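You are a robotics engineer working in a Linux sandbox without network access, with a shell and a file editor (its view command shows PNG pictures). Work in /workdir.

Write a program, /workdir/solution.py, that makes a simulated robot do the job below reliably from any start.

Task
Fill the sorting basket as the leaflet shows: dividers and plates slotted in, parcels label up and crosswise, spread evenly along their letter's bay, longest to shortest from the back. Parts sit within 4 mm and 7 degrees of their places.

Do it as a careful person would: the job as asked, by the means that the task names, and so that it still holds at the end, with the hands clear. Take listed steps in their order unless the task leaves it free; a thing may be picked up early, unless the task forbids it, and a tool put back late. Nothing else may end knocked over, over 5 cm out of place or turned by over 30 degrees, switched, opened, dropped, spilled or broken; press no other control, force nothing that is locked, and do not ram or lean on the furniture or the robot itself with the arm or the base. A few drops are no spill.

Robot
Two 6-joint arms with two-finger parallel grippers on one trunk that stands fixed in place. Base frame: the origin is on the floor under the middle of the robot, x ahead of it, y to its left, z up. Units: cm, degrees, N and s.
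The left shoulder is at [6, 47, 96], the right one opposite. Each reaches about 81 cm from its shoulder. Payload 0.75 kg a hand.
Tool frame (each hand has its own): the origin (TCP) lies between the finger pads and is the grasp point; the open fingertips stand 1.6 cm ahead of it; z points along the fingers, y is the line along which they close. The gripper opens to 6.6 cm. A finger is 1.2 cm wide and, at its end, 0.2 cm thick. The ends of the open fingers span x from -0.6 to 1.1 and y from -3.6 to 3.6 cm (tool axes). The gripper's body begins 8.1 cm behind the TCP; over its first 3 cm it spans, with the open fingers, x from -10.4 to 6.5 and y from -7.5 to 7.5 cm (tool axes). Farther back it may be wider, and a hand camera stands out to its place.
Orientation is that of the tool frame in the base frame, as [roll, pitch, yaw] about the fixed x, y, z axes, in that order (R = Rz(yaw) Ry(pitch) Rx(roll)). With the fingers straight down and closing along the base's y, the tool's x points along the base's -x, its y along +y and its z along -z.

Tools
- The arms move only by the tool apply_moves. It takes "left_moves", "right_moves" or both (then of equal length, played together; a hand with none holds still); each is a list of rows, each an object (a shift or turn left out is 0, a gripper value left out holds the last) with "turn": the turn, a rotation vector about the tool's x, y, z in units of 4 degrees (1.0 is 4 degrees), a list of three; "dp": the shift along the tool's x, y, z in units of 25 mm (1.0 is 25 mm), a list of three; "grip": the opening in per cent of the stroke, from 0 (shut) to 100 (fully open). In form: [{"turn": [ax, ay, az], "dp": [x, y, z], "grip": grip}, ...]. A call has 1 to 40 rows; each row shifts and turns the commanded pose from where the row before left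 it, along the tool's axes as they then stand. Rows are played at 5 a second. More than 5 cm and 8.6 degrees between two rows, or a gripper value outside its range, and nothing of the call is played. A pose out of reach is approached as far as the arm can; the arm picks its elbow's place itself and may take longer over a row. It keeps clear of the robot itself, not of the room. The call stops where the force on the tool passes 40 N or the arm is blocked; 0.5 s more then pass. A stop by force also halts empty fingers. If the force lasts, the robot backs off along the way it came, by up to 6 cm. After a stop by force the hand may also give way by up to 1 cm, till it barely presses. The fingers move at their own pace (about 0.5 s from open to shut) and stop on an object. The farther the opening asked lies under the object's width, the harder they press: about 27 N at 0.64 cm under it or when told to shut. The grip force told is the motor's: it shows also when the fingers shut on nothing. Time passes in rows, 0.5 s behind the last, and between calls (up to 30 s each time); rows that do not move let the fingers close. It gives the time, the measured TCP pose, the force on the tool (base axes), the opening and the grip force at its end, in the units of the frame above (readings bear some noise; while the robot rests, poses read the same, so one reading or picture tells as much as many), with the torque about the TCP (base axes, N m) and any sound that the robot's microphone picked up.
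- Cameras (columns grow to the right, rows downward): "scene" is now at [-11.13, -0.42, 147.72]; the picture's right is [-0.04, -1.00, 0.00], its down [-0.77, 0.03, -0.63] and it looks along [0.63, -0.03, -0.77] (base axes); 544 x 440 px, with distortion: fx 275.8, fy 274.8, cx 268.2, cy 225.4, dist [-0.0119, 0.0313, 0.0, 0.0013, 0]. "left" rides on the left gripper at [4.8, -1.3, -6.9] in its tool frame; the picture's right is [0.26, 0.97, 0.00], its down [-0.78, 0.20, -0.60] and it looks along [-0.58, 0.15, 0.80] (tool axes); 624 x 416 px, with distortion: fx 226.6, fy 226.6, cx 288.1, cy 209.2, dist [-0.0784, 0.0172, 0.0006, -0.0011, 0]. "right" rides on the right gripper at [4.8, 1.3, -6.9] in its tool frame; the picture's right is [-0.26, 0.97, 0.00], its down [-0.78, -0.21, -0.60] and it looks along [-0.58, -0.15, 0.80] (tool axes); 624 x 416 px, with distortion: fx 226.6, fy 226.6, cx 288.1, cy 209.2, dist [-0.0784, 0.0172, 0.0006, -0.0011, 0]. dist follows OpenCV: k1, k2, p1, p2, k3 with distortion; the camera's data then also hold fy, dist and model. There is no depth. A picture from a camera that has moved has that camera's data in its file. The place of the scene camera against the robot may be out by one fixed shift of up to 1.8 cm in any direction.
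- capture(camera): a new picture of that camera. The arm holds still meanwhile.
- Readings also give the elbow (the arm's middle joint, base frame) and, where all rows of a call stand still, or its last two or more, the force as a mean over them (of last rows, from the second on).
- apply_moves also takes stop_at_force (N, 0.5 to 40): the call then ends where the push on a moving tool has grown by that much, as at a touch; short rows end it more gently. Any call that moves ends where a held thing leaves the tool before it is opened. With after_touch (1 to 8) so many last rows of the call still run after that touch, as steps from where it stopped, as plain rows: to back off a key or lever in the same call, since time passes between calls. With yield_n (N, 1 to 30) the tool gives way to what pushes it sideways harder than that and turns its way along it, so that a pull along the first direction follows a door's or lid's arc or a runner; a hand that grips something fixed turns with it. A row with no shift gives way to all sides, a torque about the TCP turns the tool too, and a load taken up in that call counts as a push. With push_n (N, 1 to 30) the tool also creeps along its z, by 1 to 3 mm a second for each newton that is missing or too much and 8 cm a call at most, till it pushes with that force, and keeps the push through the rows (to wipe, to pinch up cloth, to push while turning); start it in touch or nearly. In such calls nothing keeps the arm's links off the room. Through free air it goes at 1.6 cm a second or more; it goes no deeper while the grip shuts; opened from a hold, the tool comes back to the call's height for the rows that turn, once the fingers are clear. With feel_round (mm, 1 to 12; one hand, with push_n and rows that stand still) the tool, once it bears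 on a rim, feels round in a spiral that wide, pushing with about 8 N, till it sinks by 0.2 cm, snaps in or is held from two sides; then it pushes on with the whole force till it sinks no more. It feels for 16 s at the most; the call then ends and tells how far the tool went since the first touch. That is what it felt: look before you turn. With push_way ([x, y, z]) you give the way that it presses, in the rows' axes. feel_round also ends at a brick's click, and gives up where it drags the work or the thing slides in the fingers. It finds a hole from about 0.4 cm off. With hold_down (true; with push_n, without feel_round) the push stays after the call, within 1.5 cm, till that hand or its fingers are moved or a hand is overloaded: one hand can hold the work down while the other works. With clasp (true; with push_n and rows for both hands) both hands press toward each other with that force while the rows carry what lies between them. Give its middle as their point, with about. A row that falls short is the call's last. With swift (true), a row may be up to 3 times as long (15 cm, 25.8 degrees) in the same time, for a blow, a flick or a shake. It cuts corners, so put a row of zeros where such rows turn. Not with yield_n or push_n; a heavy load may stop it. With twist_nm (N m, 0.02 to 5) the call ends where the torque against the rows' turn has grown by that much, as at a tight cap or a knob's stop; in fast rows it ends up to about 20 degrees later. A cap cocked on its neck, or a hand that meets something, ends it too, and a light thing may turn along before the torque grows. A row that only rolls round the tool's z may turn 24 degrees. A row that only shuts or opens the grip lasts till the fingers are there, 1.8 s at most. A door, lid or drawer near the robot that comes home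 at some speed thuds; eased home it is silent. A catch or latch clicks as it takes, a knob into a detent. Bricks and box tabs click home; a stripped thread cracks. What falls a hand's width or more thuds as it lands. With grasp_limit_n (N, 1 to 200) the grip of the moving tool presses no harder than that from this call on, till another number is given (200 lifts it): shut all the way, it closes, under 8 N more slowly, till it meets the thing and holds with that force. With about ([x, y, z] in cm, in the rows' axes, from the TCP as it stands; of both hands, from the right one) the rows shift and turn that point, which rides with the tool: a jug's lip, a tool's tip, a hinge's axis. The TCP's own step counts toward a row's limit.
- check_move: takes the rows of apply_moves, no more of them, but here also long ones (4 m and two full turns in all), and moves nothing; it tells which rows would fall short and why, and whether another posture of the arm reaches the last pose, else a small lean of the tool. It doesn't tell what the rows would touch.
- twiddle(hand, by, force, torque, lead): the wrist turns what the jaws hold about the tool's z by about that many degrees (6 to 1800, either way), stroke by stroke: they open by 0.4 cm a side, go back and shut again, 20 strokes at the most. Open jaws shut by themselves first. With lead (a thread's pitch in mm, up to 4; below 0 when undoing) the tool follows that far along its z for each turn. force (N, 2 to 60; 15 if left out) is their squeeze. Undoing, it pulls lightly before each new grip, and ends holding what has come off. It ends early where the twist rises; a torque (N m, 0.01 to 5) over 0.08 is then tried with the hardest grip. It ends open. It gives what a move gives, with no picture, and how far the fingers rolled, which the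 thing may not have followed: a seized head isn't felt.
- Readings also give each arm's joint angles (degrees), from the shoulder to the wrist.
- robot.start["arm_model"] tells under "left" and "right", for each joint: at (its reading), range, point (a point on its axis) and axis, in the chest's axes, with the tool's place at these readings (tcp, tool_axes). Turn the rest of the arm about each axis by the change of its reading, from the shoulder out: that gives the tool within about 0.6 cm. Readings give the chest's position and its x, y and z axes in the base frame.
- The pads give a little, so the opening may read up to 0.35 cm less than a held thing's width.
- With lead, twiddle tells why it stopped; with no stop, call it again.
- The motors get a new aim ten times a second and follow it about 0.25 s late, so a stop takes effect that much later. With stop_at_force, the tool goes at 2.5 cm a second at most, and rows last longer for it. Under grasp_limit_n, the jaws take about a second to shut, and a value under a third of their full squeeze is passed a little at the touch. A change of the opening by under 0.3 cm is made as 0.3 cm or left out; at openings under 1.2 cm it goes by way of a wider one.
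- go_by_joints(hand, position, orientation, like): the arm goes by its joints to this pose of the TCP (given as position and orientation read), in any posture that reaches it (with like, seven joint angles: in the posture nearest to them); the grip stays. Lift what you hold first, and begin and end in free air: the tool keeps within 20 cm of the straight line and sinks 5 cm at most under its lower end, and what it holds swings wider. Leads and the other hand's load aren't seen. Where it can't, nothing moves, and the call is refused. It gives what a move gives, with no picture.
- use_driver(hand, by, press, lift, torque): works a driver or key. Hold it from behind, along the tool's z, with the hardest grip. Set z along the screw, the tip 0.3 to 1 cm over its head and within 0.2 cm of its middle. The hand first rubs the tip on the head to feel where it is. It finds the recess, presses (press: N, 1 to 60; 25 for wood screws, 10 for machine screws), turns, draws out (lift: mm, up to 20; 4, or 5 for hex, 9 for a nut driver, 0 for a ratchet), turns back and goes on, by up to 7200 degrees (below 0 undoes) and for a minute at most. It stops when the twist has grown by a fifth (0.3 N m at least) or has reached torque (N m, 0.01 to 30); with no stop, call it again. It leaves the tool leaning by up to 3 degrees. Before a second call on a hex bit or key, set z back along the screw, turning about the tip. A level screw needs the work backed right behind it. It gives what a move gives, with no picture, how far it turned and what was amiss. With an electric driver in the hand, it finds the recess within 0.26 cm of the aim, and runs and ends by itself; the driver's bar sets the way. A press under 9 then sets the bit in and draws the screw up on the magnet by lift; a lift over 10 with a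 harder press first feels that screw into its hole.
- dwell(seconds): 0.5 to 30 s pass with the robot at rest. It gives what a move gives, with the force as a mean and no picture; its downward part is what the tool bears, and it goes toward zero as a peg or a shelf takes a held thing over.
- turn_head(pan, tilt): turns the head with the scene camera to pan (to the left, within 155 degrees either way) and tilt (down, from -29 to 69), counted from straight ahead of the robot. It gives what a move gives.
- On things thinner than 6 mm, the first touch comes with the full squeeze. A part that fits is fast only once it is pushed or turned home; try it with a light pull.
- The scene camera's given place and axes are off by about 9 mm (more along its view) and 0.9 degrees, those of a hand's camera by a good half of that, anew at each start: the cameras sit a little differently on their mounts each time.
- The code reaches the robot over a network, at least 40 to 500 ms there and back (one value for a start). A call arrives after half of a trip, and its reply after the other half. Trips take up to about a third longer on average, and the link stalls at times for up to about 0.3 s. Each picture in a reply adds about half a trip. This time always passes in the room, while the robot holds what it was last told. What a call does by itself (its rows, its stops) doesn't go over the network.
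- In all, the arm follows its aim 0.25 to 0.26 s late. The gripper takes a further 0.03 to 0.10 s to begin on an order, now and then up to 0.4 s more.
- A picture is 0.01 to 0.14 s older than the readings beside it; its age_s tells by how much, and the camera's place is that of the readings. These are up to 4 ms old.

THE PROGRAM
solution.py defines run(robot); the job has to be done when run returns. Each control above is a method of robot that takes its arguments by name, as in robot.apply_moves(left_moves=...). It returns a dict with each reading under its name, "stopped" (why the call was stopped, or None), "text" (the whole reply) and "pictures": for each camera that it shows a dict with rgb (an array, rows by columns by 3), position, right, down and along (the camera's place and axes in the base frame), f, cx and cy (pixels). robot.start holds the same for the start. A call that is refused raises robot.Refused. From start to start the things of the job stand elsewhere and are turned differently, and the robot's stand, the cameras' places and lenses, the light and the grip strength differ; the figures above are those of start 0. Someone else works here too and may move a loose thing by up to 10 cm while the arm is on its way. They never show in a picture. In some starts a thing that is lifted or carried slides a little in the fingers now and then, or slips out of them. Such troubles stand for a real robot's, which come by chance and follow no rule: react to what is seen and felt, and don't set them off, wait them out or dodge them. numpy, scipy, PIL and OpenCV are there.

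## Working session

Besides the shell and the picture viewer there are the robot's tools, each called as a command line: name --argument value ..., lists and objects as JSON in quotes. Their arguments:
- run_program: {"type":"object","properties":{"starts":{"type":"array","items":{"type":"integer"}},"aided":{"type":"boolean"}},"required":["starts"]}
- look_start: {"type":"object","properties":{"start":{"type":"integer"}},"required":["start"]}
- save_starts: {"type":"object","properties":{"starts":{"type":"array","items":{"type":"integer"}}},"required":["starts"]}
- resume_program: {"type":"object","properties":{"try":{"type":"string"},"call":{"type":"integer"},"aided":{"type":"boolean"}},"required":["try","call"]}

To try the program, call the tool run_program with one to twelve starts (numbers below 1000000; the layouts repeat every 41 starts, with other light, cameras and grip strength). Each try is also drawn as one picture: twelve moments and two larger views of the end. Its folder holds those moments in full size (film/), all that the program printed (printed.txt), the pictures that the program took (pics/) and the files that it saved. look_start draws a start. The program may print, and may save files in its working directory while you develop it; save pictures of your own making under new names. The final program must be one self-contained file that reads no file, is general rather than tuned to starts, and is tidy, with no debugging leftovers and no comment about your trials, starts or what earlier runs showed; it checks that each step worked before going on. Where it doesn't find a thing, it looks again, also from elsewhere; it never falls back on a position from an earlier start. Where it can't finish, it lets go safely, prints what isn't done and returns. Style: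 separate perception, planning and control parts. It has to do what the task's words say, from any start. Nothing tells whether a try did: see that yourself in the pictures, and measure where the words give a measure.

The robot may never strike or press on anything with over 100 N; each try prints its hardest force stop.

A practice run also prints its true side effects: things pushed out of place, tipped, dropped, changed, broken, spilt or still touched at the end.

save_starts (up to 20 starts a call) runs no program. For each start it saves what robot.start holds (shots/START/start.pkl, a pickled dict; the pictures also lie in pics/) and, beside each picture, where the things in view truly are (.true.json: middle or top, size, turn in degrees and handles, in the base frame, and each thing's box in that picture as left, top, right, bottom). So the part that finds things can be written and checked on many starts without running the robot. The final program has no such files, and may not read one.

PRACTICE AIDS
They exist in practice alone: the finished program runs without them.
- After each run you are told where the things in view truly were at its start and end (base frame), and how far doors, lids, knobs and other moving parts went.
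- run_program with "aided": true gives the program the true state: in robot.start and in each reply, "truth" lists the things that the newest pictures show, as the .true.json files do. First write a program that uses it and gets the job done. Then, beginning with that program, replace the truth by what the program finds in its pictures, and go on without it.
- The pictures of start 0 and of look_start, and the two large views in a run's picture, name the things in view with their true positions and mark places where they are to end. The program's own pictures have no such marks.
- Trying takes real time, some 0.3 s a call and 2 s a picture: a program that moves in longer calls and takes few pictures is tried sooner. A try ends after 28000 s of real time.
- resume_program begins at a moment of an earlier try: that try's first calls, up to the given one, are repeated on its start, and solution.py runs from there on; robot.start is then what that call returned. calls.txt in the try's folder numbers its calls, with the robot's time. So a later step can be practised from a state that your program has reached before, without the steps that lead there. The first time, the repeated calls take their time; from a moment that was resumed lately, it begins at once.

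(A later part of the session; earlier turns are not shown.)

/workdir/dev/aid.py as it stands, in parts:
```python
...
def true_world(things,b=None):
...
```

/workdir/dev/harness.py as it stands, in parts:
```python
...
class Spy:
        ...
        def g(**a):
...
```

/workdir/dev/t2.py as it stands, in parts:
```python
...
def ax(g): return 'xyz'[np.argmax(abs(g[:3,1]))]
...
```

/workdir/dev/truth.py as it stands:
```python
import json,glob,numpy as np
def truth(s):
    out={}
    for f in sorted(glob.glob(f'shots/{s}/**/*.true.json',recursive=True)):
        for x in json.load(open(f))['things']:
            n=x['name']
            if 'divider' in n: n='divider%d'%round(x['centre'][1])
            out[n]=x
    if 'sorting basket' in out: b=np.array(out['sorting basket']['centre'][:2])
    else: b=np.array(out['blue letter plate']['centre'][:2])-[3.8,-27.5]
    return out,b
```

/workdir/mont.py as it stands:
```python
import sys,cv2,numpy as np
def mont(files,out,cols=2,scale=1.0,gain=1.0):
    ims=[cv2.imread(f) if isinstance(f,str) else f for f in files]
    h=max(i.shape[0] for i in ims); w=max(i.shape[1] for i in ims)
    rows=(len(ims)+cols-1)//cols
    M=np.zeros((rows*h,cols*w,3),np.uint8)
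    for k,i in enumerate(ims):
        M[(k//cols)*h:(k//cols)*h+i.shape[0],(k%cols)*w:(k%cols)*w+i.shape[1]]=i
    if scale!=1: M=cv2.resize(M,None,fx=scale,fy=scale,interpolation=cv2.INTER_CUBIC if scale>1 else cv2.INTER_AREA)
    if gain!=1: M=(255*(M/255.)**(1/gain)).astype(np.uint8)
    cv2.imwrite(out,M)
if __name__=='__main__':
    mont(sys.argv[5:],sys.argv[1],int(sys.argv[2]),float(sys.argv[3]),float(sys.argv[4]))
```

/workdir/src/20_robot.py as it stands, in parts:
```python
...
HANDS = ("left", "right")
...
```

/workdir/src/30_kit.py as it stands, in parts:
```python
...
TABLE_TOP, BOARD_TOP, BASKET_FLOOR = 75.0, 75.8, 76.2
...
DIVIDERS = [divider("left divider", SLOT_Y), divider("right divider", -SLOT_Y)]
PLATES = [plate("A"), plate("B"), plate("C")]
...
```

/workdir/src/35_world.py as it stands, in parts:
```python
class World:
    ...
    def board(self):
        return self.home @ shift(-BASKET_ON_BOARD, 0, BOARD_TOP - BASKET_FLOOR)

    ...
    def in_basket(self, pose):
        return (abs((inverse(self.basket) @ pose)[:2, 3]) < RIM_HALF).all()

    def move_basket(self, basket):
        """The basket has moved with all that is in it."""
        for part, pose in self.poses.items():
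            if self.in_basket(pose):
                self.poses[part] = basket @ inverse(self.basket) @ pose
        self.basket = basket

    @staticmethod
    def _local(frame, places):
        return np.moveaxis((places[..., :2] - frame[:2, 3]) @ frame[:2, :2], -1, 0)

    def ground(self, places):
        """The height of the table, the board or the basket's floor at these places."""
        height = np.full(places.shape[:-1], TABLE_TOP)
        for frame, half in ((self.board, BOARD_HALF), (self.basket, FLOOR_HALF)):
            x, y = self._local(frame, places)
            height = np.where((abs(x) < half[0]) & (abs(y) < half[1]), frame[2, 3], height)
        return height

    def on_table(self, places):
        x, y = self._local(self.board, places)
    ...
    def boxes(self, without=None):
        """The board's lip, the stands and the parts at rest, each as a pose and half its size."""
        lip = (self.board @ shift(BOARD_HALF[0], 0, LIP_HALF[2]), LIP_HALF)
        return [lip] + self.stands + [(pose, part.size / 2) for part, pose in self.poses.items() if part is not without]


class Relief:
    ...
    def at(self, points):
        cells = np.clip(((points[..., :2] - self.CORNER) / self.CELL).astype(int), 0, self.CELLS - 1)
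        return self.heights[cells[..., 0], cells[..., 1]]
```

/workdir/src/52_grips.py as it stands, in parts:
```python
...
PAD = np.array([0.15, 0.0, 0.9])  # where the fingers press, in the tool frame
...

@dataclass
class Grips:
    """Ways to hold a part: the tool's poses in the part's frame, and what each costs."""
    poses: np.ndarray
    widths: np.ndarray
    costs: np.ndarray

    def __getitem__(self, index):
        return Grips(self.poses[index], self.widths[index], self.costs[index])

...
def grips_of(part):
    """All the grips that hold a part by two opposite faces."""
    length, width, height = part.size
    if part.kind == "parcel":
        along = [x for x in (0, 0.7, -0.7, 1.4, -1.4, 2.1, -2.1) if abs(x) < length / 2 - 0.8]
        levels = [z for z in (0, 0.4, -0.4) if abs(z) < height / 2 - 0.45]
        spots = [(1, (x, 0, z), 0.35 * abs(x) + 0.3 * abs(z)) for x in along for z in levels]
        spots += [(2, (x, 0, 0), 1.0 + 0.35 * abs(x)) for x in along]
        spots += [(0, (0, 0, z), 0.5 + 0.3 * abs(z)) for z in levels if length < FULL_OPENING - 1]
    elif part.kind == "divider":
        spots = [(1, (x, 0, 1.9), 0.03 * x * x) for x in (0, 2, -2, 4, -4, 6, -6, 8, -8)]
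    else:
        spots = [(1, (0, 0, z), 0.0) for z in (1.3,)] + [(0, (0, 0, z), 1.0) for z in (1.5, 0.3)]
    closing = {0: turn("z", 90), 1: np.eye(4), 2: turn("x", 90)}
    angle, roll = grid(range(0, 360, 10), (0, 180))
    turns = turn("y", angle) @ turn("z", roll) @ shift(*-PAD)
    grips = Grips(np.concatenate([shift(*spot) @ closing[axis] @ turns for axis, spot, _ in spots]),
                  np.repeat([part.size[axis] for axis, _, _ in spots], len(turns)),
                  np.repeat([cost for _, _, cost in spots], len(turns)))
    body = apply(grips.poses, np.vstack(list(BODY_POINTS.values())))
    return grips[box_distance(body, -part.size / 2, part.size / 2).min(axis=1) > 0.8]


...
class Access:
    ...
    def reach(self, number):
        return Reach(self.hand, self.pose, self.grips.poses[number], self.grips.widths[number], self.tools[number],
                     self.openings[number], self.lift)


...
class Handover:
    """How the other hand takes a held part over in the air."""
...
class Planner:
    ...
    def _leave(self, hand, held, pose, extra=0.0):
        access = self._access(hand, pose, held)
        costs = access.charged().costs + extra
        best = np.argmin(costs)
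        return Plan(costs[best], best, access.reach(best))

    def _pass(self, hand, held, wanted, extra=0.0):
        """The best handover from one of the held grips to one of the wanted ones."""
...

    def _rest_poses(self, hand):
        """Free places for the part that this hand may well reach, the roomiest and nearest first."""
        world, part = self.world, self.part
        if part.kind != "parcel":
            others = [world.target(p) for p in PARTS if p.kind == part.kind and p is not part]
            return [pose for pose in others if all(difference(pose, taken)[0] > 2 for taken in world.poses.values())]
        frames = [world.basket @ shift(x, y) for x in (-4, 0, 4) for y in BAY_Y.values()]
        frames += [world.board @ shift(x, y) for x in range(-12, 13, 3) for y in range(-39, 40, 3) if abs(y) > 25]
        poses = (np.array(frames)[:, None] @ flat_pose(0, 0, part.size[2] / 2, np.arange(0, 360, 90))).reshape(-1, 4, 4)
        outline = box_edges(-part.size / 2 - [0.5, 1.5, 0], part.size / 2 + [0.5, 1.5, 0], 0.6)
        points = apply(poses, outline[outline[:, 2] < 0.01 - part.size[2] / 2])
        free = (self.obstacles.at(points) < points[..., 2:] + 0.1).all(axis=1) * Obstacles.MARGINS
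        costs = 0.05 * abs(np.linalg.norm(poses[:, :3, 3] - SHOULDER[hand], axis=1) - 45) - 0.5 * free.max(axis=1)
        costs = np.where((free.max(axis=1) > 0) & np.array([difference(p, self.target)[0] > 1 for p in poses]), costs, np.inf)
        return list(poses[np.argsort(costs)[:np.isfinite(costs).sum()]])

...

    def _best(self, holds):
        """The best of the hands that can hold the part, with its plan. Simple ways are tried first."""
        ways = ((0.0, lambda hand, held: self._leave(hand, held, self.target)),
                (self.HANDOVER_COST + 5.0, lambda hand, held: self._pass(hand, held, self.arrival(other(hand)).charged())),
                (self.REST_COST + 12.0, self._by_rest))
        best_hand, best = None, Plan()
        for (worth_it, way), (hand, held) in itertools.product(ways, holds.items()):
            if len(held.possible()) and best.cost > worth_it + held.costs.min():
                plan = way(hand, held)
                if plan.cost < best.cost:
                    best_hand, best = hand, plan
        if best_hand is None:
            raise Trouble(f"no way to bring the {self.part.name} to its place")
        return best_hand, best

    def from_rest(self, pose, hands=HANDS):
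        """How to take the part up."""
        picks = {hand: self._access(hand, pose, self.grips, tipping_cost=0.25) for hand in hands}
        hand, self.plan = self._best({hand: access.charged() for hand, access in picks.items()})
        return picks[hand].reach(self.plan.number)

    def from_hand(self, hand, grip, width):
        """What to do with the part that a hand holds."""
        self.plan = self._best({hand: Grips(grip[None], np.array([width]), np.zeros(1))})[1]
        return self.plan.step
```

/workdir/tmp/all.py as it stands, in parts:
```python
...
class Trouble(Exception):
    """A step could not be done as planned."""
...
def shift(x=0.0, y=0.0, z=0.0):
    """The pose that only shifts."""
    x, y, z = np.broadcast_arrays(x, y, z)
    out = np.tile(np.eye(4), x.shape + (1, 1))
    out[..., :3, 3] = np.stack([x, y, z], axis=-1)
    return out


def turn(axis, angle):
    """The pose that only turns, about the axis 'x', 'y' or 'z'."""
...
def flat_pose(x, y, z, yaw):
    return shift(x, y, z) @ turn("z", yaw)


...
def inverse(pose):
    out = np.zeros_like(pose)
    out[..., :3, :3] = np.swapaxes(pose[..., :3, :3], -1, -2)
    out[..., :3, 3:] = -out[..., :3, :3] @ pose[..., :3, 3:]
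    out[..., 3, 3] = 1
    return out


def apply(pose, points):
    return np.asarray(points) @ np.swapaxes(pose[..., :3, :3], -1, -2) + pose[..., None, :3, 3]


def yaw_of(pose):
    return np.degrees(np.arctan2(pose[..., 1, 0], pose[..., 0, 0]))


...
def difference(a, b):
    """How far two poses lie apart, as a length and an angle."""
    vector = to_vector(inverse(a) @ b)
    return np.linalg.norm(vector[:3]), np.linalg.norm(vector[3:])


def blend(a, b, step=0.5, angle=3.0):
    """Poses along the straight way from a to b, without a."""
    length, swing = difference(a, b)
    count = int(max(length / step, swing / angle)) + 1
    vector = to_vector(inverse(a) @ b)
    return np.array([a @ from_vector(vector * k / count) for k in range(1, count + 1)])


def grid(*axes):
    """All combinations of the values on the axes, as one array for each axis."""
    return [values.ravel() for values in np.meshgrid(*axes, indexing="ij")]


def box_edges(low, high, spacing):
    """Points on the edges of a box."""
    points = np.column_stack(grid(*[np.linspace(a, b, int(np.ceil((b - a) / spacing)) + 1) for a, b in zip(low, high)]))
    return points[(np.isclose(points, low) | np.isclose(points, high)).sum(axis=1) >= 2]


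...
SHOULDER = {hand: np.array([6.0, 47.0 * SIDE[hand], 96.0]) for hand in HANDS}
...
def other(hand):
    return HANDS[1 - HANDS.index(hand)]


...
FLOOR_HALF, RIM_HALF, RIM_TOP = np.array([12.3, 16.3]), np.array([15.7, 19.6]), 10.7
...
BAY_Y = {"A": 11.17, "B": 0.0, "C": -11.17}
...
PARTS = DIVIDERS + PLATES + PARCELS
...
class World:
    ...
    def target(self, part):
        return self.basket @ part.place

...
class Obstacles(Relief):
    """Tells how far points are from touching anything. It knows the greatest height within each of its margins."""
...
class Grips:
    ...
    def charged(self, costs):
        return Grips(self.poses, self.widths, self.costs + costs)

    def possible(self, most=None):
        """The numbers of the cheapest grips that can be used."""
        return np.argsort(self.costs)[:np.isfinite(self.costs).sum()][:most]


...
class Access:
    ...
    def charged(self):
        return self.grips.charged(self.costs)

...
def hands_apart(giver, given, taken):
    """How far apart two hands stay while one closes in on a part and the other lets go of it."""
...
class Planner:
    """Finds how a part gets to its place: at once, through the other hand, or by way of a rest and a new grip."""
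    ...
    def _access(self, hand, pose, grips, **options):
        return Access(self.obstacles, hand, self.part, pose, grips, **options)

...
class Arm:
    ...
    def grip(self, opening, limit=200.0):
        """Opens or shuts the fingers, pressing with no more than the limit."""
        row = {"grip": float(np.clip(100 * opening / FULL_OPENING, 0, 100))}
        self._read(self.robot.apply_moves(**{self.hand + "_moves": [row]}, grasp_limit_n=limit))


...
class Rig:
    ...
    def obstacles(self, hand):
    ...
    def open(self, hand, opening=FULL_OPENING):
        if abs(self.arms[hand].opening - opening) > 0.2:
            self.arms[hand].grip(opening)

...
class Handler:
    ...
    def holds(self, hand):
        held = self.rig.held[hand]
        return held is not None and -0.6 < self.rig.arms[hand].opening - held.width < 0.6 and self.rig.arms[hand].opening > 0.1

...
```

```bash
cd /workdir
grep -c FAIL tmp/p1.txt tmp/p2.txt; cat tmp/p1.txt tmp/p2.txt | sort -n | awk -F'|' '{s=""; for(i=1;i<=NF;i++) if($i~/FAIL/) {split($i,a,":"); s=s a[1]}; split($1,b," "); if(s!="") printf "%s:%s; ", b[1], s}'; echo
cat > tmp/a.py <<'E'
exec(open('/workdir/dev/t2.py').read().split("if __name__")[0])
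for s,pi in ((0,0),(9,0),(10,1),(10,2),(4,2)):
    T,b=truth(s);w=true_world(T.values(),b);w.basket=flat_pose(max(40,b[0]-13),b[1]+np.clip(-3-b[1],-2,2),BASKET_FLOOR,0)
    for p in DIVIDERS+PLATES[:pi]: w.poses[p]=w.target(p)
    p=PLATES[pi];P=Planner(w,p,w.target(p))
    def show(g): return ' '.join('%s%.1f/%.0f(%.0f)'%(ax(g.poses[k]),apply(g.poses[k],[PAD])[0,2],np.degrees(np.arctan2(g.poses[k][0 if ax(g.poses[k])=='y' else 1,2],-g.poses[k][2,2])),g.costs[k]) for k in g.possible(14))
    print(s,p.name)
    held=P._access('right',w.poses[p],P.grips).charged();print('  pick',show(held))
    for h in HANDS: print('  put',h,show(P.arrival(h).charged()))
    wanted=P.arrival('left').charged();a,c=grid(held.possible(),wanted.possible())
    if len(a):
        r=hands_apart('right',held[a],wanted[c]);print('  apart',np.sort(r)[::-1][:8])
E
python3 tmp/a.py
```

```text
tmp/p1.txt:10
tmp/p2.txt:6
0: A; 2: A long; 3: A; 4: A C; 7: A; 8: long; 9: A long; 10: A B C long; 13: A long; 14: long; 16: A; 22: A; 23: long; 24: A; 25: A; 28: long; 
0 plate A
  pick y1.3/0(0) y1.3/-10(0) y1.3/-10(0) y1.3/0(0) y1.3/-20(0) y1.3/-20(0) y1.3/-30(1) y1.3/-30(1) y1.3/-40(1) y1.3/-40(1) y1.3/-50(1) x1.5/0(1) x1.5/0(1) y1.3/-60(2)
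  put left y1.3/50(1) y1.3/50(1) y1.3/60(1) y1.3/60(1) y1.3/40(1) y1.3/70(1) y1.3/70(1) y1.3/40(1) x1.5/30(2) x1.5/30(2) x1.5/40(2) x1.5/40(2) x1.5/50(2) x1.5/50(2)
  put right 
  apart [0.13 0.12 0.12 0.07 0.   0.   0.   0.  ]
9 plate A
  pick y1.3/0(0) y1.3/0(0) y1.3/-10(0) y1.3/-10(0) y1.3/-20(0) y1.3/-20(0) y1.3/-30(1) y1.3/-30(1) y1.3/-40(1) y1.3/-40(1) y1.3/-50(1) y1.3/10(2) y1.3/-60(2) y1.3/-50(2)
  put left y1.3/20(0) y1.3/20(0) y1.3/30(1) y1.3/30(1) y1.3/40(1) y1.3/40(1) y1.3/50(1) y1.3/50(1) y1.3/60(1) y1.3/60(1) y1.3/70(1) y1.3/70(1) x1.5/20(1) x1.5/20(1)
  put right 
  apart [0.13 0.12 0.12 0.07 0.   0.   0.   0.  ]
10 plate B
  pick x1.5/40(2) x1.5/40(2) x1.5/30(2) x1.5/30(2) x0.3/30(3) x0.3/30(3) x0.3/40(3) x0.3/40(5)
  put left x1.5/50(2) x1.5/50(2) x1.5/60(2) x1.5/60(2) x1.5/70(2) x1.5/70(2) x0.3/50(3) x0.3/60(3) x0.3/70(3) x0.3/50(3) x0.3/70(3) x0.3/60(3) x0.3/40(3) x0.3/40(4)
  put right 
  apart [-1.08 -1.1  -1.1  -1.11 -1.16 -1.16 -1.24 -1.32]
10 plate C
  pick x1.5/20(2) x1.5/20(2) x0.3/20(2) x0.3/20(2)
  put left 
  put right y1.3/-50(1) y1.3/-50(1) y1.3/-60(1) y1.3/-60(1) y1.3/-70(1) y1.3/-70(1) x1.5/40(2) x1.5/40(2) x1.5/50(2) x1.5/50(2) x1.5/60(2) x1.5/60(2) x1.5/70(2) x1.5/70(2)
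4 plate C
  pick 
  put left 
  put right x1.5/40(2) x1.5/40(2) x1.5/50(2) x1.5/50(2) x1.5/60(2) x1.5/60(2) x1.5/70(2) x1.5/70(2) x0.3/40(2) x0.3/50(3) x0.3/40(3) x0.3/60(3) x0.3/70(3) y1.3/-70(3)
```

```bash
cd /workdir && cat > tmp/a.py <<'E'
import sys;sys.path.insert(0,'dev')
from truth import *
NOM=dict(thick=(2.8,37.5),roll=(-14.7,26.5),tiny=(11.8,26),short=(3,26.8),slim=(-6,38.5),stubby=(12,38),wide=(-14.7,-28),flat=(-5.7,-28),long=(-14.7,37.5),square=(-5.9,27.5))
for s in range(40):
    T,b=truth(s);o=[]
    for n,p in NOM.items():
        t=T.get(n+' parcel')
        if t is None: o.append(n+' ?');continue
        r=np.array(t['centre'][:2])-b
        if np.linalg.norm(r-p)>6.5 or t.get('tilt',0) not in (0,180) or abs(r[1])<24.5 or abs(t['centre'][2]-t['size'][2]/2-75.8)>.2: o.append('%s(%.0f,%.0f,z%.1f,t%s)'%(n,*r,t['centre'][2]-t['size'][2]/2,t.get('tilt')))
    if o: print(s,*o,end='; ')
E
python3 tmp/a.py
```

```text
4 tiny ?; 7 stubby ?; 9 stubby(15,27,z75.8,t0); 12 roll(-7,34,z75.8,t0); 20 stubby ?; 26 short(-7,41,z75.8,t0) stubby(4,45,z75.5,t17); 31 tiny(9,38,z75.8,t0) stubby(20,13,z75.0,t0); 
```

```bash
cd /workdir && ls runs/015_start9 | grep -v '^v[0-9]' ; ls runs/015_start9/film | head -20; ls runs | tail -8
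```

```text
calls.txt
film
film.png
log.txt
pics
printed.txt
solution.py
00_0s.png
01_49s.png
02_76s.png
03_111s.png
04_168s.png
05_233s.png
06_293s.png
07_404s.png
08_566s.png
09_739s.png
10_821s.png
11_874s.png
013_start4
013_start9
014_start0
014_start12
014_start4
014_start9
015_start12
015_start9
```

View /workdir/runs/015_start9/film.png

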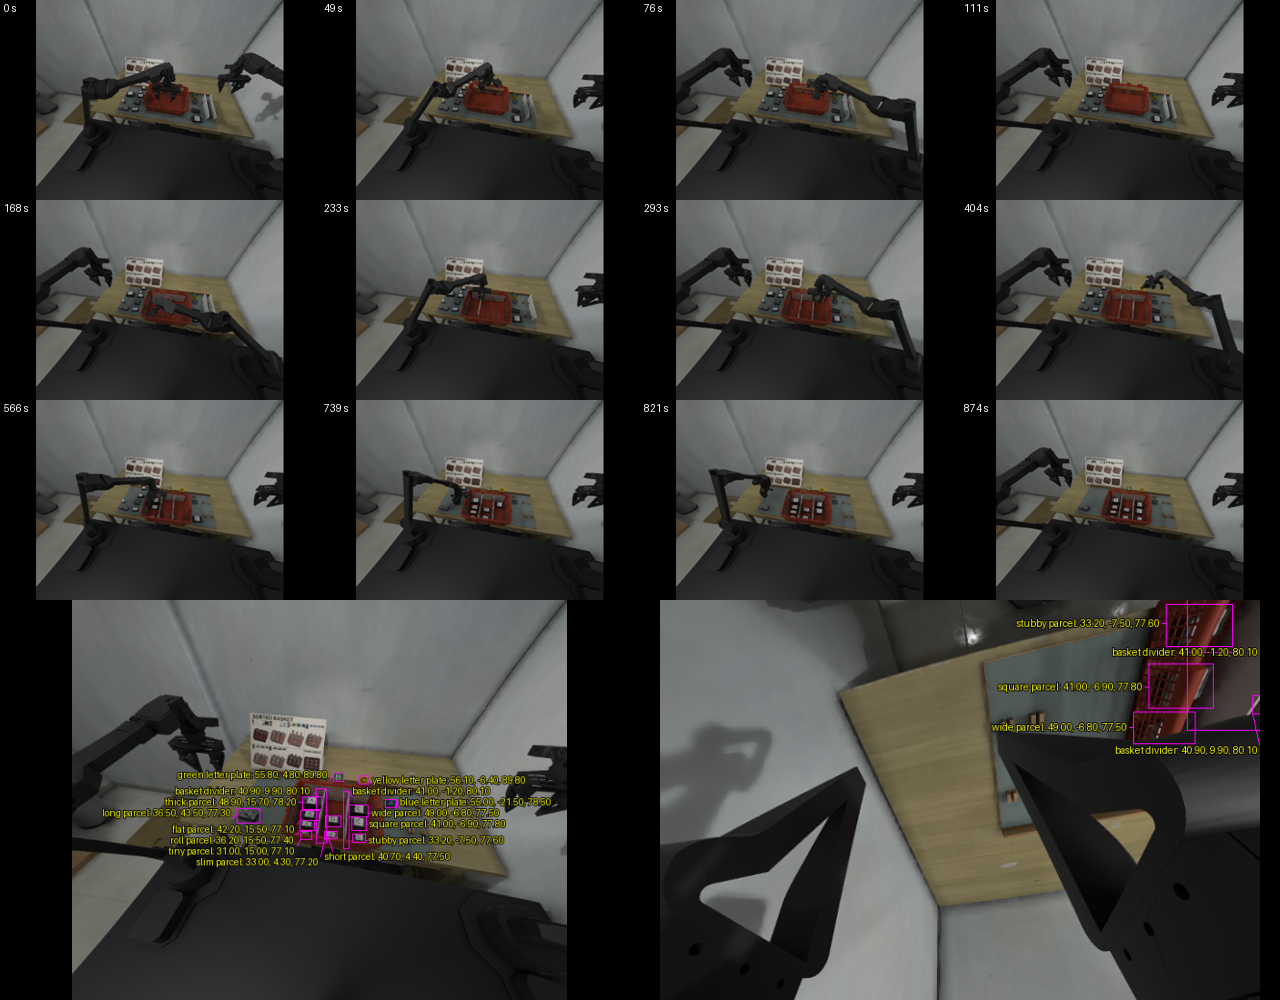

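```bash
cd /workdir && python3 - <<'E'
s=open('src/52_grips.py').read()
s=s.replace('''        spots = [(1, (0, 0, z), 0.0) for z in (1.3,)] + [(0, (0, 0, z), 1.0) for z in (1.5, 0.3)]
''','''        spots = [(1, (0, 0, 1.3), 0.0)] + [(1, (x, 0, z), 1.5) for x in (-0.9, 0.9) for z in (1.6, 0.0)]
        spots += [(0, (0, 0, z), 1.5) for z in (1.5, 0.3)]
''')
a=s.index('    def _rest_poses(self, hand):');b=s.index('    def _best(self, holds):')
s=s[:a]+'''    def _rests(self, hands, lie=np.eye(4)):
        """Free places for the part that these hands may well reach, the roomiest and handiest first."""
        world, part = self.world, self.part
        if part.kind != "parcel":
            slots = [world.target(each) for each in PARTS if each.kind == part.kind and each is not part]
            return [slot for slot in slots if all(difference(slot, taken)[0] > 2 for taken in world.poses.values())]
        half = abs(lie[:3, :3]) @ part.size / 2
        frames = [world.basket @ shift(x, y) for x in (-4, 0, 4) for y in BAY_Y.values()]
        frames += [world.board @ shift(x, y) for x in range(-12, 13, 3) for y in range(-39, 40, 3) if abs(y) > 25]
        poses = (np.array(frames)[:, None] @ flat_pose(0, 0, half[2], np.arange(0, 360, 90))).reshape(-1, 4, 4)
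        outline = box_edges(-half - [0.5, 1.5, 0], half + [0.5, 1.5, 0], 0.6)
        points = apply(poses, outline[outline[:, 2] < 0.01 - half[2]])
        room = ((self.obstacles.at(points) < points[..., 2:] + 0.1).all(axis=1) * Obstacles.MARGINS).max(axis=1)
        spans = np.array([np.linalg.norm(poses[:, :3, 3] - SHOULDER[hand], axis=1) for hand in hands])
        costs = (0.004 * (spans - 45) ** 2).sum(axis=0) - 0.5 * room
        usable = (room > 0) & (spans.max(axis=0) < 72) & (np.linalg.norm((poses - self.target)[:, :3, 3], axis=1) > 1)
        return list(poses[usable][np.argsort(costs[usable])] @ lie)

    def _onward(self, hand, pose):
        """What it costs this hand to bring the part from a rest to its place."""
        arrival = self.arrival(hand).charged()
        return self._access(hand, pose, arrival[arrival.possible(60)]).charged().costs.min(initial=np.inf)

    def _by_rest(self, hand, held):
        """The best way on which this hand sets the part down for a new grip."""
        plan, numbers = Plan(), held.possible(150)
        for finisher in self._finishers():
            for pose in self._rests({hand, finisher})[:24]:
                option = self._leave(hand, held[numbers], pose, self.REST_COST)
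                if option.cost < plan.cost:
                    option = Plan(option.cost + self._onward(finisher, pose), numbers[option.number], option.step)
                    plan = min(plan, option)
        return plan

    def _by_pass_and_rest(self, hand, held):
        """The best way on which the other hand takes the part over and sets it down for a new grip."""
        plan, putter = Plan(), other(hand)
        for finisher in self._finishers():
            for pose in self._rests({putter, finisher})[:8]:
                extra = self.REST_COST + self._onward(finisher, pose)
                if extra + self.HANDOVER_COST + 3.0 < plan.cost:
                    plan = min(plan, self._pass(hand, held, self._access(putter, pose, self.grips).charged(), extra))
        return plan

    def _finishers(self):
        return [hand for hand in HANDS if len(self.arrival(hand).charged().possible())]

'''+s[b:]
s=s.replace('''        ways = ((0.0, lambda hand, held: self._leave(hand, held, self.target)),
                (self.HANDOVER_COST + 5.0, lambda hand, held: self._pass(hand, held, self.arrival(other(hand)).charged())),
                (self.REST_COST + 12.0, self._by_rest))
''','''        ways = ((0.0, lambda hand, held: self._leave(hand, held, self.target)),
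                (10.0, lambda hand, held: self._pass(hand, held, self.arrival(other(hand)).charged())),
                (18.0, self._by_rest), (26.0, self._by_pass_and_rest))
''')
s=s.replace('''@dataclass
class Plan:
    cost: float = np.inf
    number: int = 0  # of the grip that it begins with
    step: object = None  # what to do next with the part in the hand: a Reach or a Handover
''','''@dataclass(order=True)
class Plan:
    cost: float = np.inf
    number: int = 0  # of the grip that it begins with
    step: object = field(default=None, compare=False)  # what to do next with the part in the hand
''')
s=s.replace('''    def from_rest(self, pose, hands=HANDS):
        """How to take the part up."""
        picks = {hand: self._access(hand, pose, self.grips, tipping_cost=0.25) for hand in hands}
        hand, self.plan = self._best({hand: access.charged() for hand, access in picks.items()})
        return picks[hand].reach(self.plan.number)

    def from_hand(self, hand, grip, width):
        """What to do with the part that a hand holds."""
        self.plan = self._best({hand: Grips(grip[None], np.array([width]), np.zeros(1))})[1]
        return self.plan.step
''','''    def from_rest(self, pose):
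        """How to take the part up, and what its whole way costs."""
        picks = {hand: self._access(hand, pose, self.grips, tipping_cost=0.25) for hand in HANDS}
        hand, plan = self._best({hand: access.charged() for hand, access in picks.items()})
        return picks[hand].reach(plan.number), plan.cost

    def from_hand(self, hand, grip, width):
        """What to do with the part that a hand holds: a Reach or a Handover."""
        return self._best({hand: Grips.only(grip, width)})[1].step

    def set_down(self, hand, grip, width, origin):
        """Any way to be rid of the held part: back to its origin, or to a free place, on any of its faces."""
        lies = [turn("x", angle) for angle in (0, 180, 90, -90)] if self.part.kind == "parcel" else [np.eye(4)]
        for pose in [origin] + [pose for lie in lies for pose in self._rests({hand}, lie)[:24]]:
            plan = self._leave(hand, Grips.only(grip, width), pose)
            if np.isfinite(plan.cost):
                return plan.step
        raise Trouble(f"no place to set the {self.part.name} down")
''')
s=s.replace('''    def __getitem__(self, index):
        return Grips(''','''    @staticmethod
    def only(pose, width):
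        return Grips(pose[None], np.array([width]), np.zeros(1))

    def __getitem__(self, index):
        return Grips(''')
s+='''

def can_slide(world, goal):
    """Whether the basket gets to the goal without meeting anything on the board."""
    points = np.vstack([apply(pose, box_edges(-half, half, 1.0)) for pose, half in world.boxes()
                        if not world.in_basket(pose)])
    local = apply(inverse(blend(world.basket, goal)), points)
    return not (abs(local[..., :2]) < FLOOR_HALF + 1.0 + 0.2 * (local[..., 2:]).clip(0)).all(axis=-1).any()


def working_places(world):
    """Places to which the basket may be slid to bring it within reach, the usual one first."""
    x, y = world.home[:2, 3]
    usual = np.array([np.clip(40 - x, -13, 0), np.clip(-3 - y, -2, 2)])
    shifts = np.column_stack(grid((usual[0], max(usual[0] - 4, -15), min(usual[0] + 5, 0)), range(-4, 5, 2)))
    shifts = np.vstack([usual, np.unique(shifts, axis=0)])
    return [place for place in world.home @ shift(*shifts.T) if can_slide(world, place)]


def best_working_place(world, part):
    """The basket's place at which a part is most easily brought into it, with the cost of that."""
    best = np.inf, world.basket
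    for place in working_places(world):
        trial = world.with_basket(place)
        try:
            cost = Planner(trial, part, trial.target(part)).from_rest(trial.poses[part])[1]
        except Trouble:
            continue
        best = min(best, (cost + 0.3 * difference(place, world.basket)[0], place), key=lambda option: option[0])
    return best
'''
open('src/52_grips.py','w').write(s)
s=open('src/35_world.py').read()
s=s.replace('''    @staticmethod
    def _local(''','''    def with_basket(self, basket):
        """The world as it would be with the basket at another place."""
        world = copy.copy(self)
        world.poses = dict(self.poses)
        world.move_basket(basket)
        return world

    @staticmethod
    def _local(''')
open('src/35_world.py','w').write(s)
E
cat > dev/t2.py <<'E'
exec(open('/workdir/dev/lib.py').read())
def lean(r): 
    G=r.pose@r.grip
    return 'l%d/t%d'%(round(np.degrees(np.arccos(np.clip(-G[2,2],-1,1)))),round(difference(G,r.tool)[1]))
def ax(g): return 'xyz'[np.argmax(abs(g[:3,1]))]
def sim(s,kinds,limit):
    T,b=truth(s);w=true_world(T.values(),b);out=[]
    if b[0]>43: w.basket=working_places(w)[0]
    t0=time.time()
    for p in PARTS:
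        if p not in w.poses: continue
        if p.kind[:2] not in kinds: w.poses[p]=w.target(p);continue
        txt=p.name.split()[0 if p.kind!='plate' else 1]+':';c0=None
        try:
            for it in range(4):
                try: r,c=Planner(w,p,w.target(p)).from_rest(w.poses[p])
                except Trouble: c=np.inf
                if c>30:
                    c2,pl=best_working_place(w,p)
                    if c2<c-5: w.move_basket(pl);txt+=' SLIDE%s'%np.round((pl-w.home)[:2,3]);c0=99
                    r,c=Planner(w,p,w.target(p)).from_rest(w.poses[p])
                c0=c0 or c;P=Planner(w,p,w.target(p));h,g,wd=r.hand,r.grip,r.width
                txt+=' %.0f %s%s(%s)'%(c,h[0],ax(g),lean(r))
                for k in range(3):
                    st=P.from_hand(h,g,wd)
                    if isinstance(st,Handover): h,g,wd=st.hand,st.grip,st.width;txt+='>>%s%s'%(h[0],ax(g))
                    else: break
                w.poses[p]=st.pose;done=difference(st.pose,w.target(p))[0]<.01
                txt+='->%s(%s)'%('T' if done else 'R%d,%d'%tuple(st.pose[:2,3]),lean(st))
                if done: break
        except Trouble as e:
            txt+=' FAIL';w.poses[p]=w.target(p);c0=99
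        if c0>limit: out.append(txt)
    print(s,b,'%.0fs'%(time.time()-t0),' | '.join(out),flush=True)
if __name__=='__main__':
    for s in map(int,sys.argv[3:]): sim(s,sys.argv[1],float(sys.argv[2]))
E
(python3 dev/t2.py pl 6 0 2 4 7 9 12 20 > tmp/p1.txt 2>&1 &  python3 dev/t2.py pl 6 10 22 5 14 31 1 35 > tmp/p2.txt 2>&1; wait); sleep 5; cat tmp/p1.txt tmp/p2.txt
```

```text
0 [56.2  1. ] 1s A: 12 ry(l10/t0)>>ly->T(l60/t0) | B: 13 rx(l30/t0)->R58,-12(l30/t0) 4 rx(l60/t0)->T(l60/t0)
2 [46.2  6. ] 1s A: 12 ry(l10/t0)>>ly->T(l60/t0)
4 [61.2  1. ] 3s A: FAIL | B: 16 rx(l40/t0)->R63,-12(l40/t0) 6 rx(l70/t0)->T(l70/t0) | C: SLIDE[-15.   0.] 3 rx(l40/t0)->T(l40/t0)
7 [56.2 -9. ] 1s A: 12 ry(l10/t0)>>ly->T(l60/t0)
9 [51.2  6. ] 1s A: 12 ry(l10/t0)>>ly->T(l60/t0) | B: 15 ry(l40/t0)>>ly->T(l40/t0)
12 [41.2 -9. ] 0s 
20 [ 41.2 -14. ] 1s 
10 [56.2  6. ] 3s A: 12 ry(l20/t0)>>ly->T(l50/t0) | B: SLIDE[-15.  -4.] 13 rx(l30/t0)->R56,-9(l30/t0) 4 ry(l60/t0)->T(l60/t0)
22 [56.2 -4. ] 1s A: 12 ry(l10/t0)>>ly->T(l60/t0)
5 [51.2 -4. ] 1s A: 12 ry(l10/t0)>>ly->T(l60/t0)
14 [51.2  1. ] 1s A: 12 ry(l10/t0)>>ly->T(l60/t0)
31 [41.2  1. ] 1s A: 12 ry(l10/t0)>>ly->T(l60/t0)
1 [46.2 -9. ] 1s 
35 [51.2 -9. ] 1s 
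```

```bash
cd /workdir && python3 - <<'E'
s=open('src/52_grips.py').read()
s=s.replace("[(1, (x, 0, z), 1.5) for x in (-0.9, 0.9) for z in (1.6, 0.0)]","[(1, (x, 0, z), 1.5) for x in (-1.0, 1.0) for z in (1.7, 0.7, 0.0)]")
s=s.replace('''    def _finishers(self):''','''    def _by_two_rests(self, hand, held):
        plan = Plan()
        for pose in self._rests({hand})[:3]:
            option = self._leave(hand, held, pose, self.REST_COST)
            if option.cost < plan.cost:
                picks = {each: self._access(each, pose, self.grips).charged() for each in HANDS}
                onward = min(self._by_rest(each, grips) for each, grips in picks.items() if len(grips.possible()))
                plan = min(plan, Plan(option.cost + onward.cost, option.number, option.step))
        return plan

    def _finishers(self):''')
s=s.replace("(18.0, self._by_rest), (26.0, self._by_pass_and_rest))","(18.0, self._by_rest), (26.0, self._by_pass_and_rest), (60.0, self._by_two_rests))")
open('src/52_grips.py','w').write(s)
E
(python3 dev/t2.py pl 6 4 10 0 9 > tmp/p1.txt 2>&1;python3 dev/t2.py pa 19 0 2 4 8 9 10 12 14 15 20 22 23 26 >> tmp/p1.txt 2>&1 &  python3 dev/t2.py padi 19 31 34 35 36 37 38 39 27 28 29 30 32 33 > tmp/p2.txt 2>&1; wait); sleep 15; cat tmp/p1.txt tmp/p2.txt
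```

```text
4 [61.2  1. ] 3s A: FAIL | B: 16 rx(l40/t0)->R63,-12(l40/t0) 6 rx(l70/t0)->T(l70/t0) | C: SLIDE[-15.   0.] 3 rx(l40/t0)->T(l40/t0)
10 [56.2  6. ] 3s A: 12 ry(l30/t0)>>ly->T(l40/t0) | B: SLIDE[-15.  -4.] 13 rx(l30/t0)->R56,-9(l30/t0) 4 ry(l60/t0)->T(l60/t0)
0 [56.2  1. ] 1s A: 12 ry(l40/t0)>>ly->T(l60/t0) | B: 13 rx(l30/t0)->R58,-12(l30/t0) 4 rx(l60/t0)->T(l60/t0)
9 [51.2  6. ] 1s A: 12 ry(l40/t0)>>ly->T(l60/t0) | B: 13 ry(l40/t0)>>ly->T(l40/t0)
0 [56.2  1. ] 25s stubby: 21 ly(l30/t0)>>ry->R43,-29(l40/t0) 3 ry(l0/t0)->T(l0/t13)
2 [46.2  6. ] 47s long: FAIL
4 [61.2  1. ] 22s stubby: 27 ly(l20/t25)>>ry->R57,-26(l50/t0) 4 ry(l0/t0)->T(l0/t13)
8 [46.2  1. ] 61s long: SLIDE[-6. -4.] 12 ly(l0/t0)>>ry->T(l0/t13) | wide: SLIDE[-6.  0.] 2 ry(l0/t0)->T(l0/t13)
9 [51.2  6. ] 52s long: FAIL
10 [56.2  6. ] 47s long: FAIL
12 [41.2 -9. ] 14s 
14 [51.2  1. ] 63s long: SLIDE[-11.  -4.] 12 ly(l0/t0)>>ry->T(l0/t13) | wide: SLIDE[-11.   0.] 2 ry(l0/t0)->T(l0/t13)
15 [ 51.2 -14. ] 24s 
20 [ 41.2 -14. ] 23s 
22 [56.2 -4. ] 19s 
23 [51.2  1. ] 56s long: SLIDE[-11.  -4.] 12 ly(l0/t0)>>ry->T(l0/t13) | wide: SLIDE[-11.   0.] 2 ry(l0/t0)->T(l0/t13)
26 [51.2 -4. ] 12s 
31 [41.2  1. ] 71s long: SLIDE[ 0. -4.] 13 ly(l10/t0)>>ry->T(l10/t13) | wide: SLIDE[0. 0.] 4 ry(l0/t7)->T(l0/t13) | stubby: FAIL
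34 [46.2  6. ] 47s long: FAIL
35 [51.2 -9. ] 22s 
36 [46.2 -4. ] 21s 
37 [46.2 -4. ] 20s 
38 [56.2  6. ] 47s long: FAIL
39 [ 51.2 -14. ] 25s 
27 [ 41.2 -14. ] 30s 
28 [46.2  1. ] 62s long: SLIDE[-6. -4.] 12 ly(l0/t0)>>ry->T(l0/t13) | wide: SLIDE[-6.  0.] 2 ry(l0/t0)->T(l0/t13)
29 [56.2 -9. ] 45s roll: SLIDE[-13.   0.] 5 ly(l10/t0)->T(l10/t0) | stubby: 20 ly(l40/t7)>>ry->R52,-36(l30/t0) 3 ry(l0/t0)->T(l0/t13)
30 [56.2 -9. ] 22s tiny: 21 ly(l10/t25)->R58,30(l10/t0) 4 ly(l0/t0)->T(l0/t19) | stubby: 25 ly(l20/t25)>>ry->R43,-36(l50/t0) 3 ry(l0/t0)->T(l0/t13)
32 [56.2  1. ] 28s stubby: 26 ly(l50/t19)>>ry->R43,-29(l20/t0) 3 ry(l0/t0)->T(l0/t13)
33 [46.2 -4. ] 19s 
```

```bash
cd /workdir && cat > tmp/a.py <<'E'
exec(open('/workdir/dev/t2.py').read().split("if __name__")[0])
def setup(s,name):
    T,b=truth(s);w=true_world(T.values(),b)
    if b[0]>43: w.basket=working_places(w)[0]
    p=PART[name]
    for q in PARTS[:PARTS.index(p)]: w.poses[q]=w.target(q)
    return w,p,Planner(w,p,w.target(p))
def show(g,n=8): return '%d: '%len(g.possible())+' '.join('%s%s/%.0f(%.0f)'%(ax(g.poses[k]),np.round(apply(g.poses[k],[PAD])[0],1),np.degrees(np.arctan2(g.poses[k][0 if ax(g.poses[k])=='y' else 1,2],-g.poses[k][2,2])),g.costs[k]) for k in g.possible(n))
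if __name__=='__main__':
  for s,n in ((2,'long parcel'),(31,'stubby parcel'),(4,'plate A')):
    w,p,P=setup(s,n);print(s,n)
    for h in HANDS: print(' pick',h,show(P._access(h,w.poses[p],P.grips).charged(),4))
    for h in HANDS: print(' put',h,show(P.arrival(h).charged(),4))
    for pose in P._rests({'left','right'})[:10]:
        print('  rest',(inverse(w.basket)@pose)[:2,3],round(yaw_of(pose)),[round(P._onward(h,pose),1) for h in HANDS],[len(P._access(h,pose,P.grips).charged().possible()) for h in HANDS])
E
python3 tmp/a.py
```

```text
2 long parcel
 pick left 441: y[0. 0. 0.]/180(0) y[0. 0. 0.]/180(0) y[ 0.   0.  -0.4]/180(0) y[ 0.   0.  -0.4]/180(0)
 pick right 0: 
 put left 33: y[-0.7  0.   0. ]/0(5) y[-0.7  0.   0.4]/0(5) y[-0.7  0.  -0.4]/0(5) y[-0.7  0.   0. ]/10(5)
 put right 0: 
  rest [-4.  0.] 0 [np.float64(inf), np.float64(inf)] [0, 0]
  rest [-4.  0.] 180 [np.float64(inf), np.float64(inf)] [0, 0]
  rest [ -4.   -11.17] 0 [np.float64(inf), np.float64(inf)] [0, 0]
  rest [ -4.   -11.17] 180 [np.float64(inf), np.float64(inf)] [0, 0]
  rest [0. 0.] 0 [np.float64(inf), np.float64(inf)] [0, 0]
  rest [0. 0.] 180 [np.float64(inf), np.float64(inf)] [0, 0]
  rest [  0.   -11.17] 0 [np.float64(inf), np.float64(inf)] [0, 0]
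  rest [  0.   -11.17] 180 [np.float64(inf), np.float64(inf)] [0, 0]
  rest [4. 0.] 0 [np.float64(inf), np.float64(inf)] [0, 0]
  rest [4. 0.] 180 [np.float64(inf), np.float64(inf)] [0, 0]
31 stubby parcel
 pick left 0: 
 pick right 0: 
 put left 0: 
 put right 30: y[0.  0.  0.4]/0(3) y[0.  0.  0.4]/0(3) y[-0.7  0.   0.4]/0(3) y[-0.7  0.   0.4]/0(3)
4 plate A
 pick left 0: 
 pick right 0: 
 put left 17: x[0.  0.  1.5]/50(2) x[0.  0.  1.5]/50(2) x[-0.   0.   1.5]/60(3) x[-0.   0.   1.5]/60(3)
 put right 0: 
  rest [15.1  0. ] -90 [np.float64(inf), np.float64(inf)] [0, 2]
  rest [ 15.1  -11.17] -90 [np.float64(inf), np.float64(inf)] [0, 26]
```

```bash
cd /workdir && python3 - <<'E'
s=open('src/52_grips.py').read()
a=s.index('    def _onward(self, hand, pose):');b=s.index('    def from_rest(self, pose):')
s=s[:a]+'''    def _relays(self, putter, most):
        """Rests from which a hand can bring the part straight to its place, each with what that costs."""
        for finisher in HANDS:
            arrival = self.arrival(finisher).charged()
            grips = arrival[arrival.possible(60)]
            onward = ((pose, self._access(finisher, pose, grips).charged().costs.min())
                      for pose in (self._rests({putter, finisher})[:80] if len(grips.costs) else ()))
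            yield from itertools.islice((relay for relay in onward if np.isfinite(relay[1])), most)

    def _at_once(self, hand, held):
        return self._leave(hand, held, self.target)

    def _by_pass(self, hand, held):
        return self._pass(hand, held, self.arrival(other(hand)).charged())

    def _by_rest(self, hand, held):
        numbers = held.possible(150)
        plan = min((self._leave(hand, held[numbers], pose, self.REST_COST + onward)
                    for pose, onward in self._relays(hand, 16)), default=Plan())
        return Plan(plan.cost, numbers[plan.number], plan.step)

    def _by_pass_and_rest(self, hand, held):
        plan, putter = Plan(), other(hand)
        for pose, onward in self._relays(putter, 6):
            if self.REST_COST + onward + self.HANDOVER_COST + 3.0 < plan.cost:
                wanted = self._access(putter, pose, self.grips).charged()
                plan = min(plan, self._pass(hand, held, wanted, self.REST_COST + onward))
        return plan

    def _by_rest_and_more(self, hand, held):
        plan = Plan()
        for pose in self._rests({hand})[:2]:
            option = self._leave(hand, held, pose, self.REST_COST)
            if option.cost < plan.cost:
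                holds = {each: self._access(each, pose, self.grips).charged() for each in HANDS}
                plan = min(plan, Plan(option.cost + self._best(holds, 3)[1].cost, option.number, option.step))
        return plan

    def _best(self, holds, depth=5):
        """The best of the hands that can hold the part, with its plan. A longer way is tried only if it may pay."""
        ways = ((0.0, self._at_once), (10.0, self._by_pass), (18.0, self._by_rest), (26.0, self._by_pass_and_rest),
                (60.0, self._by_rest_and_more))
        best_hand, best = None, Plan()
        for (worth_it, way), (hand, held) in itertools.product(ways[:depth], holds.items()):
            if len(held.possible()) and best.cost > worth_it + held.costs.min():
                plan = way(hand, held)
                if plan.cost < best.cost:
                    best_hand, best = hand, plan
        return best_hand, best

'''+s[b:]
s=s.replace('''        """How to take the part up, and what its whole way costs."""''','''        """How to take the part up, and what its whole way costs; that is infinite if there is no way."""''')
s=s.replace("        return picks[hand].reach(plan.number), plan.cost\n","        return hand and picks[hand].reach(plan.number), plan.cost\n")
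s=s.replace('''a Reach or a Handover."""''','''a Reach, a Handover, or None if there is no way."""''')
s=s.replace('''        return self._best({hand: Grips.only(grip, width)})[1].step
''','''        return self._best({hand: Grips.only(grip, width)})[1].step
''')
s=s.replace('''        try:
            cost = Planner(trial, part, trial.target(part)).from_rest(trial.poses[part])[1]
        except Trouble:
            continue
''','''        cost = Planner(trial, part, trial.target(part)).from_rest(trial.poses[part])[1]
''')
s=s.replace("box_edges(-half - [0.5, 1.5, 0], half + [0.5, 1.5, 0], 0.6)","box_edges(-half - [0.2, 1.5, 0], half + [0.2, 1.5, 0], 0.6)")
open('src/52_grips.py','w').write(s)
s=open('dev/t2.py').read()
s=s.replace('''                try: r,c=Planner(w,p,w.target(p)).from_rest(w.poses[p])
                except Trouble: c=np.inf
''','''                r,c=Planner(w,p,w.target(p)).from_rest(w.poses[p])
''').replace("                c0=c0 or c;","                if not r: raise Trouble()\n                c0=c0 or c;").replace("                    if isinstance(st,Handover)","                    if st is None: raise Trouble()\n                    if isinstance(st,Handover)")
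open('dev/t2.py','w').write(s)
E
(python3 dev/t2.py pl 14 4 10 > tmp/p1.txt 2>&1;python3 dev/t2.py pa 19 2 8 10 14 >> tmp/p1.txt 2>&1) &  python3 dev/t2.py pa 19 0 29 31 32 > tmp/p2.txt 2>&1; wait; cat tmp/p1.txt tmp/p2.txt
```

```text
4 [61.2  1. ] 5s A: SLIDE[-15.   2.] 22 rx(l40/t0)->R61,-8(l40/t0) 13 ry(l60/t0)>>ly->T(l50/t0) | B: SLIDE[-15.  -4.] 14 rx(l40/t0)->R61,-14(l40/t0) 4 rx(l60/t0)->T(l60/t0)
10 [56.2  6. ] 2s B: 23 rx(l40/t0)->R58,-7(l40/t0) 14 ry(l50/t0)>>ly->T(l50/t0) | C: SLIDE[-15.  -2.] 3 rx(l30/t0)->T(l30/t0)
2 [46.2  6. ] 94s long: FAIL
8 [46.2  1. ] 66s long: SLIDE[-6. -4.] 12 ly(l0/t0)>>ry->T(l0/t13) | wide: SLIDE[-6.  0.] 2 ry(l0/t0)->T(l0/t13)
10 [56.2  6. ] 104s long: FAIL
14 [51.2  1. ] 61s long: SLIDE[-11.  -4.] 12 ly(l0/t0)>>ry->T(l0/t13) | wide: SLIDE[-11.   0.] 2 ry(l0/t0)->T(l0/t13)
0 [56.2  1. ] 20s stubby: 23 ly(l30/t0)>>ry->R43,-29(l40/t0) 3 ry(l0/t0)->T(l0/t13)
29 [56.2 -9. ] 37s roll: SLIDE[-13.   0.] 5 ly(l10/t0)->T(l10/t0) | stubby: 20 ly(l40/t7)>>ry->R52,-36(l30/t0) 3 ry(l0/t0)->T(l0/t13)
31 [41.2  1. ] 68s long: SLIDE[ 0. -4.] 13 ly(l10/t0)>>ry->T(l10/t13) | wide: SLIDE[0. 0.] 4 ry(l0/t7)->T(l0/t13) | stubby: FAIL
32 [56.2  1. ] 22s stubby: 28 ly(l50/t19)>>ry->R43,-29(l20/t0) 3 ry(l0/t0)->T(l0/t13)
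```

```bash
cd /workdir && cat > tmp/b.py <<'E'
exec(open('/workdir/tmp/a.py').read().split("if __name__")[0])
w,p,P=setup(2,'long parcel')
print('arr',show(P.arrival('left').charged(),12))
R=P._rests({'left','right'});print(len(R))
for pose in R[:60]:
    if abs(yaw_of(pose))==90: print('  rest',(inverse(w.basket)@pose)[:2,3],round(yaw_of(pose)),[len(P._access(h,pose,P.grips).charged().possible()) for h in HANDS])
for pose,c in P._relays('right',6):
    wanted=P._access('right',pose,P.grips).charged()
    print('relay',(inverse(w.basket)@pose)[:2,3],round(yaw_of(pose)),c,show(wanted,3))
E
python3 tmp/b.py
```

```text
Traceback (most recent call last):
  File "/workdir/tmp/b.py", line 1, in <module>
    exec(open('/workdir/tmp/a.py').read().split("if __name__")[0])
    ~~~~^^^^^^^^^^^^^^^^^^^^^^^^^^^^^^^^^^^^^^^^^^^^^^^^^^^^^^^^^^
  File "<string>", line 1
    exec(open('/workdir/dev/t2.py').read().split("
                                                 ^
SyntaxError: unterminated string literal (detected at line 1)
```

```bash
cd /workdir && sed -n '2,8p' tmp/a.py > tmp/setup.py && sed -i "1s|.*|exec(open('/workdir/dev/t2.py').read().split('if __name__')[0]);exec(open('/workdir/tmp/setup.py').read())|" tmp/b.py && python3 tmp/b.py
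```

```text
arr 33: y[-0.7  0.   0. ]/0(5) y[-0.7  0.   0.4]/0(5) y[-0.7  0.  -0.4]/0(5) y[-0.7  0.   0. ]/10(5) y[-1.4  0.   0. ]/0(5) y[-1.4  0.   0. ]/0(5) y[-0.7  0.   0.4]/10(5) y[-0.7  0.  -0.4]/10(5) y[-1.4  0.   0.4]/0(5) y[-1.4  0.   0.4]/0(5) y[-1.4  0.  -0.4]/0(5) y[-1.4  0.  -0.4]/0(5)
24
  rest [-4.  0.] 90 [0, 0]
  rest [ -4.   -11.17] 90 [0, 80]
  rest [0. 0.] 90 [0, 0]
  rest [  0.   -11.17] 90 [0, 76]
  rest [4. 0.] 90 [0, 0]
  rest [  4.   -11.17] 90 [0, 77]
```

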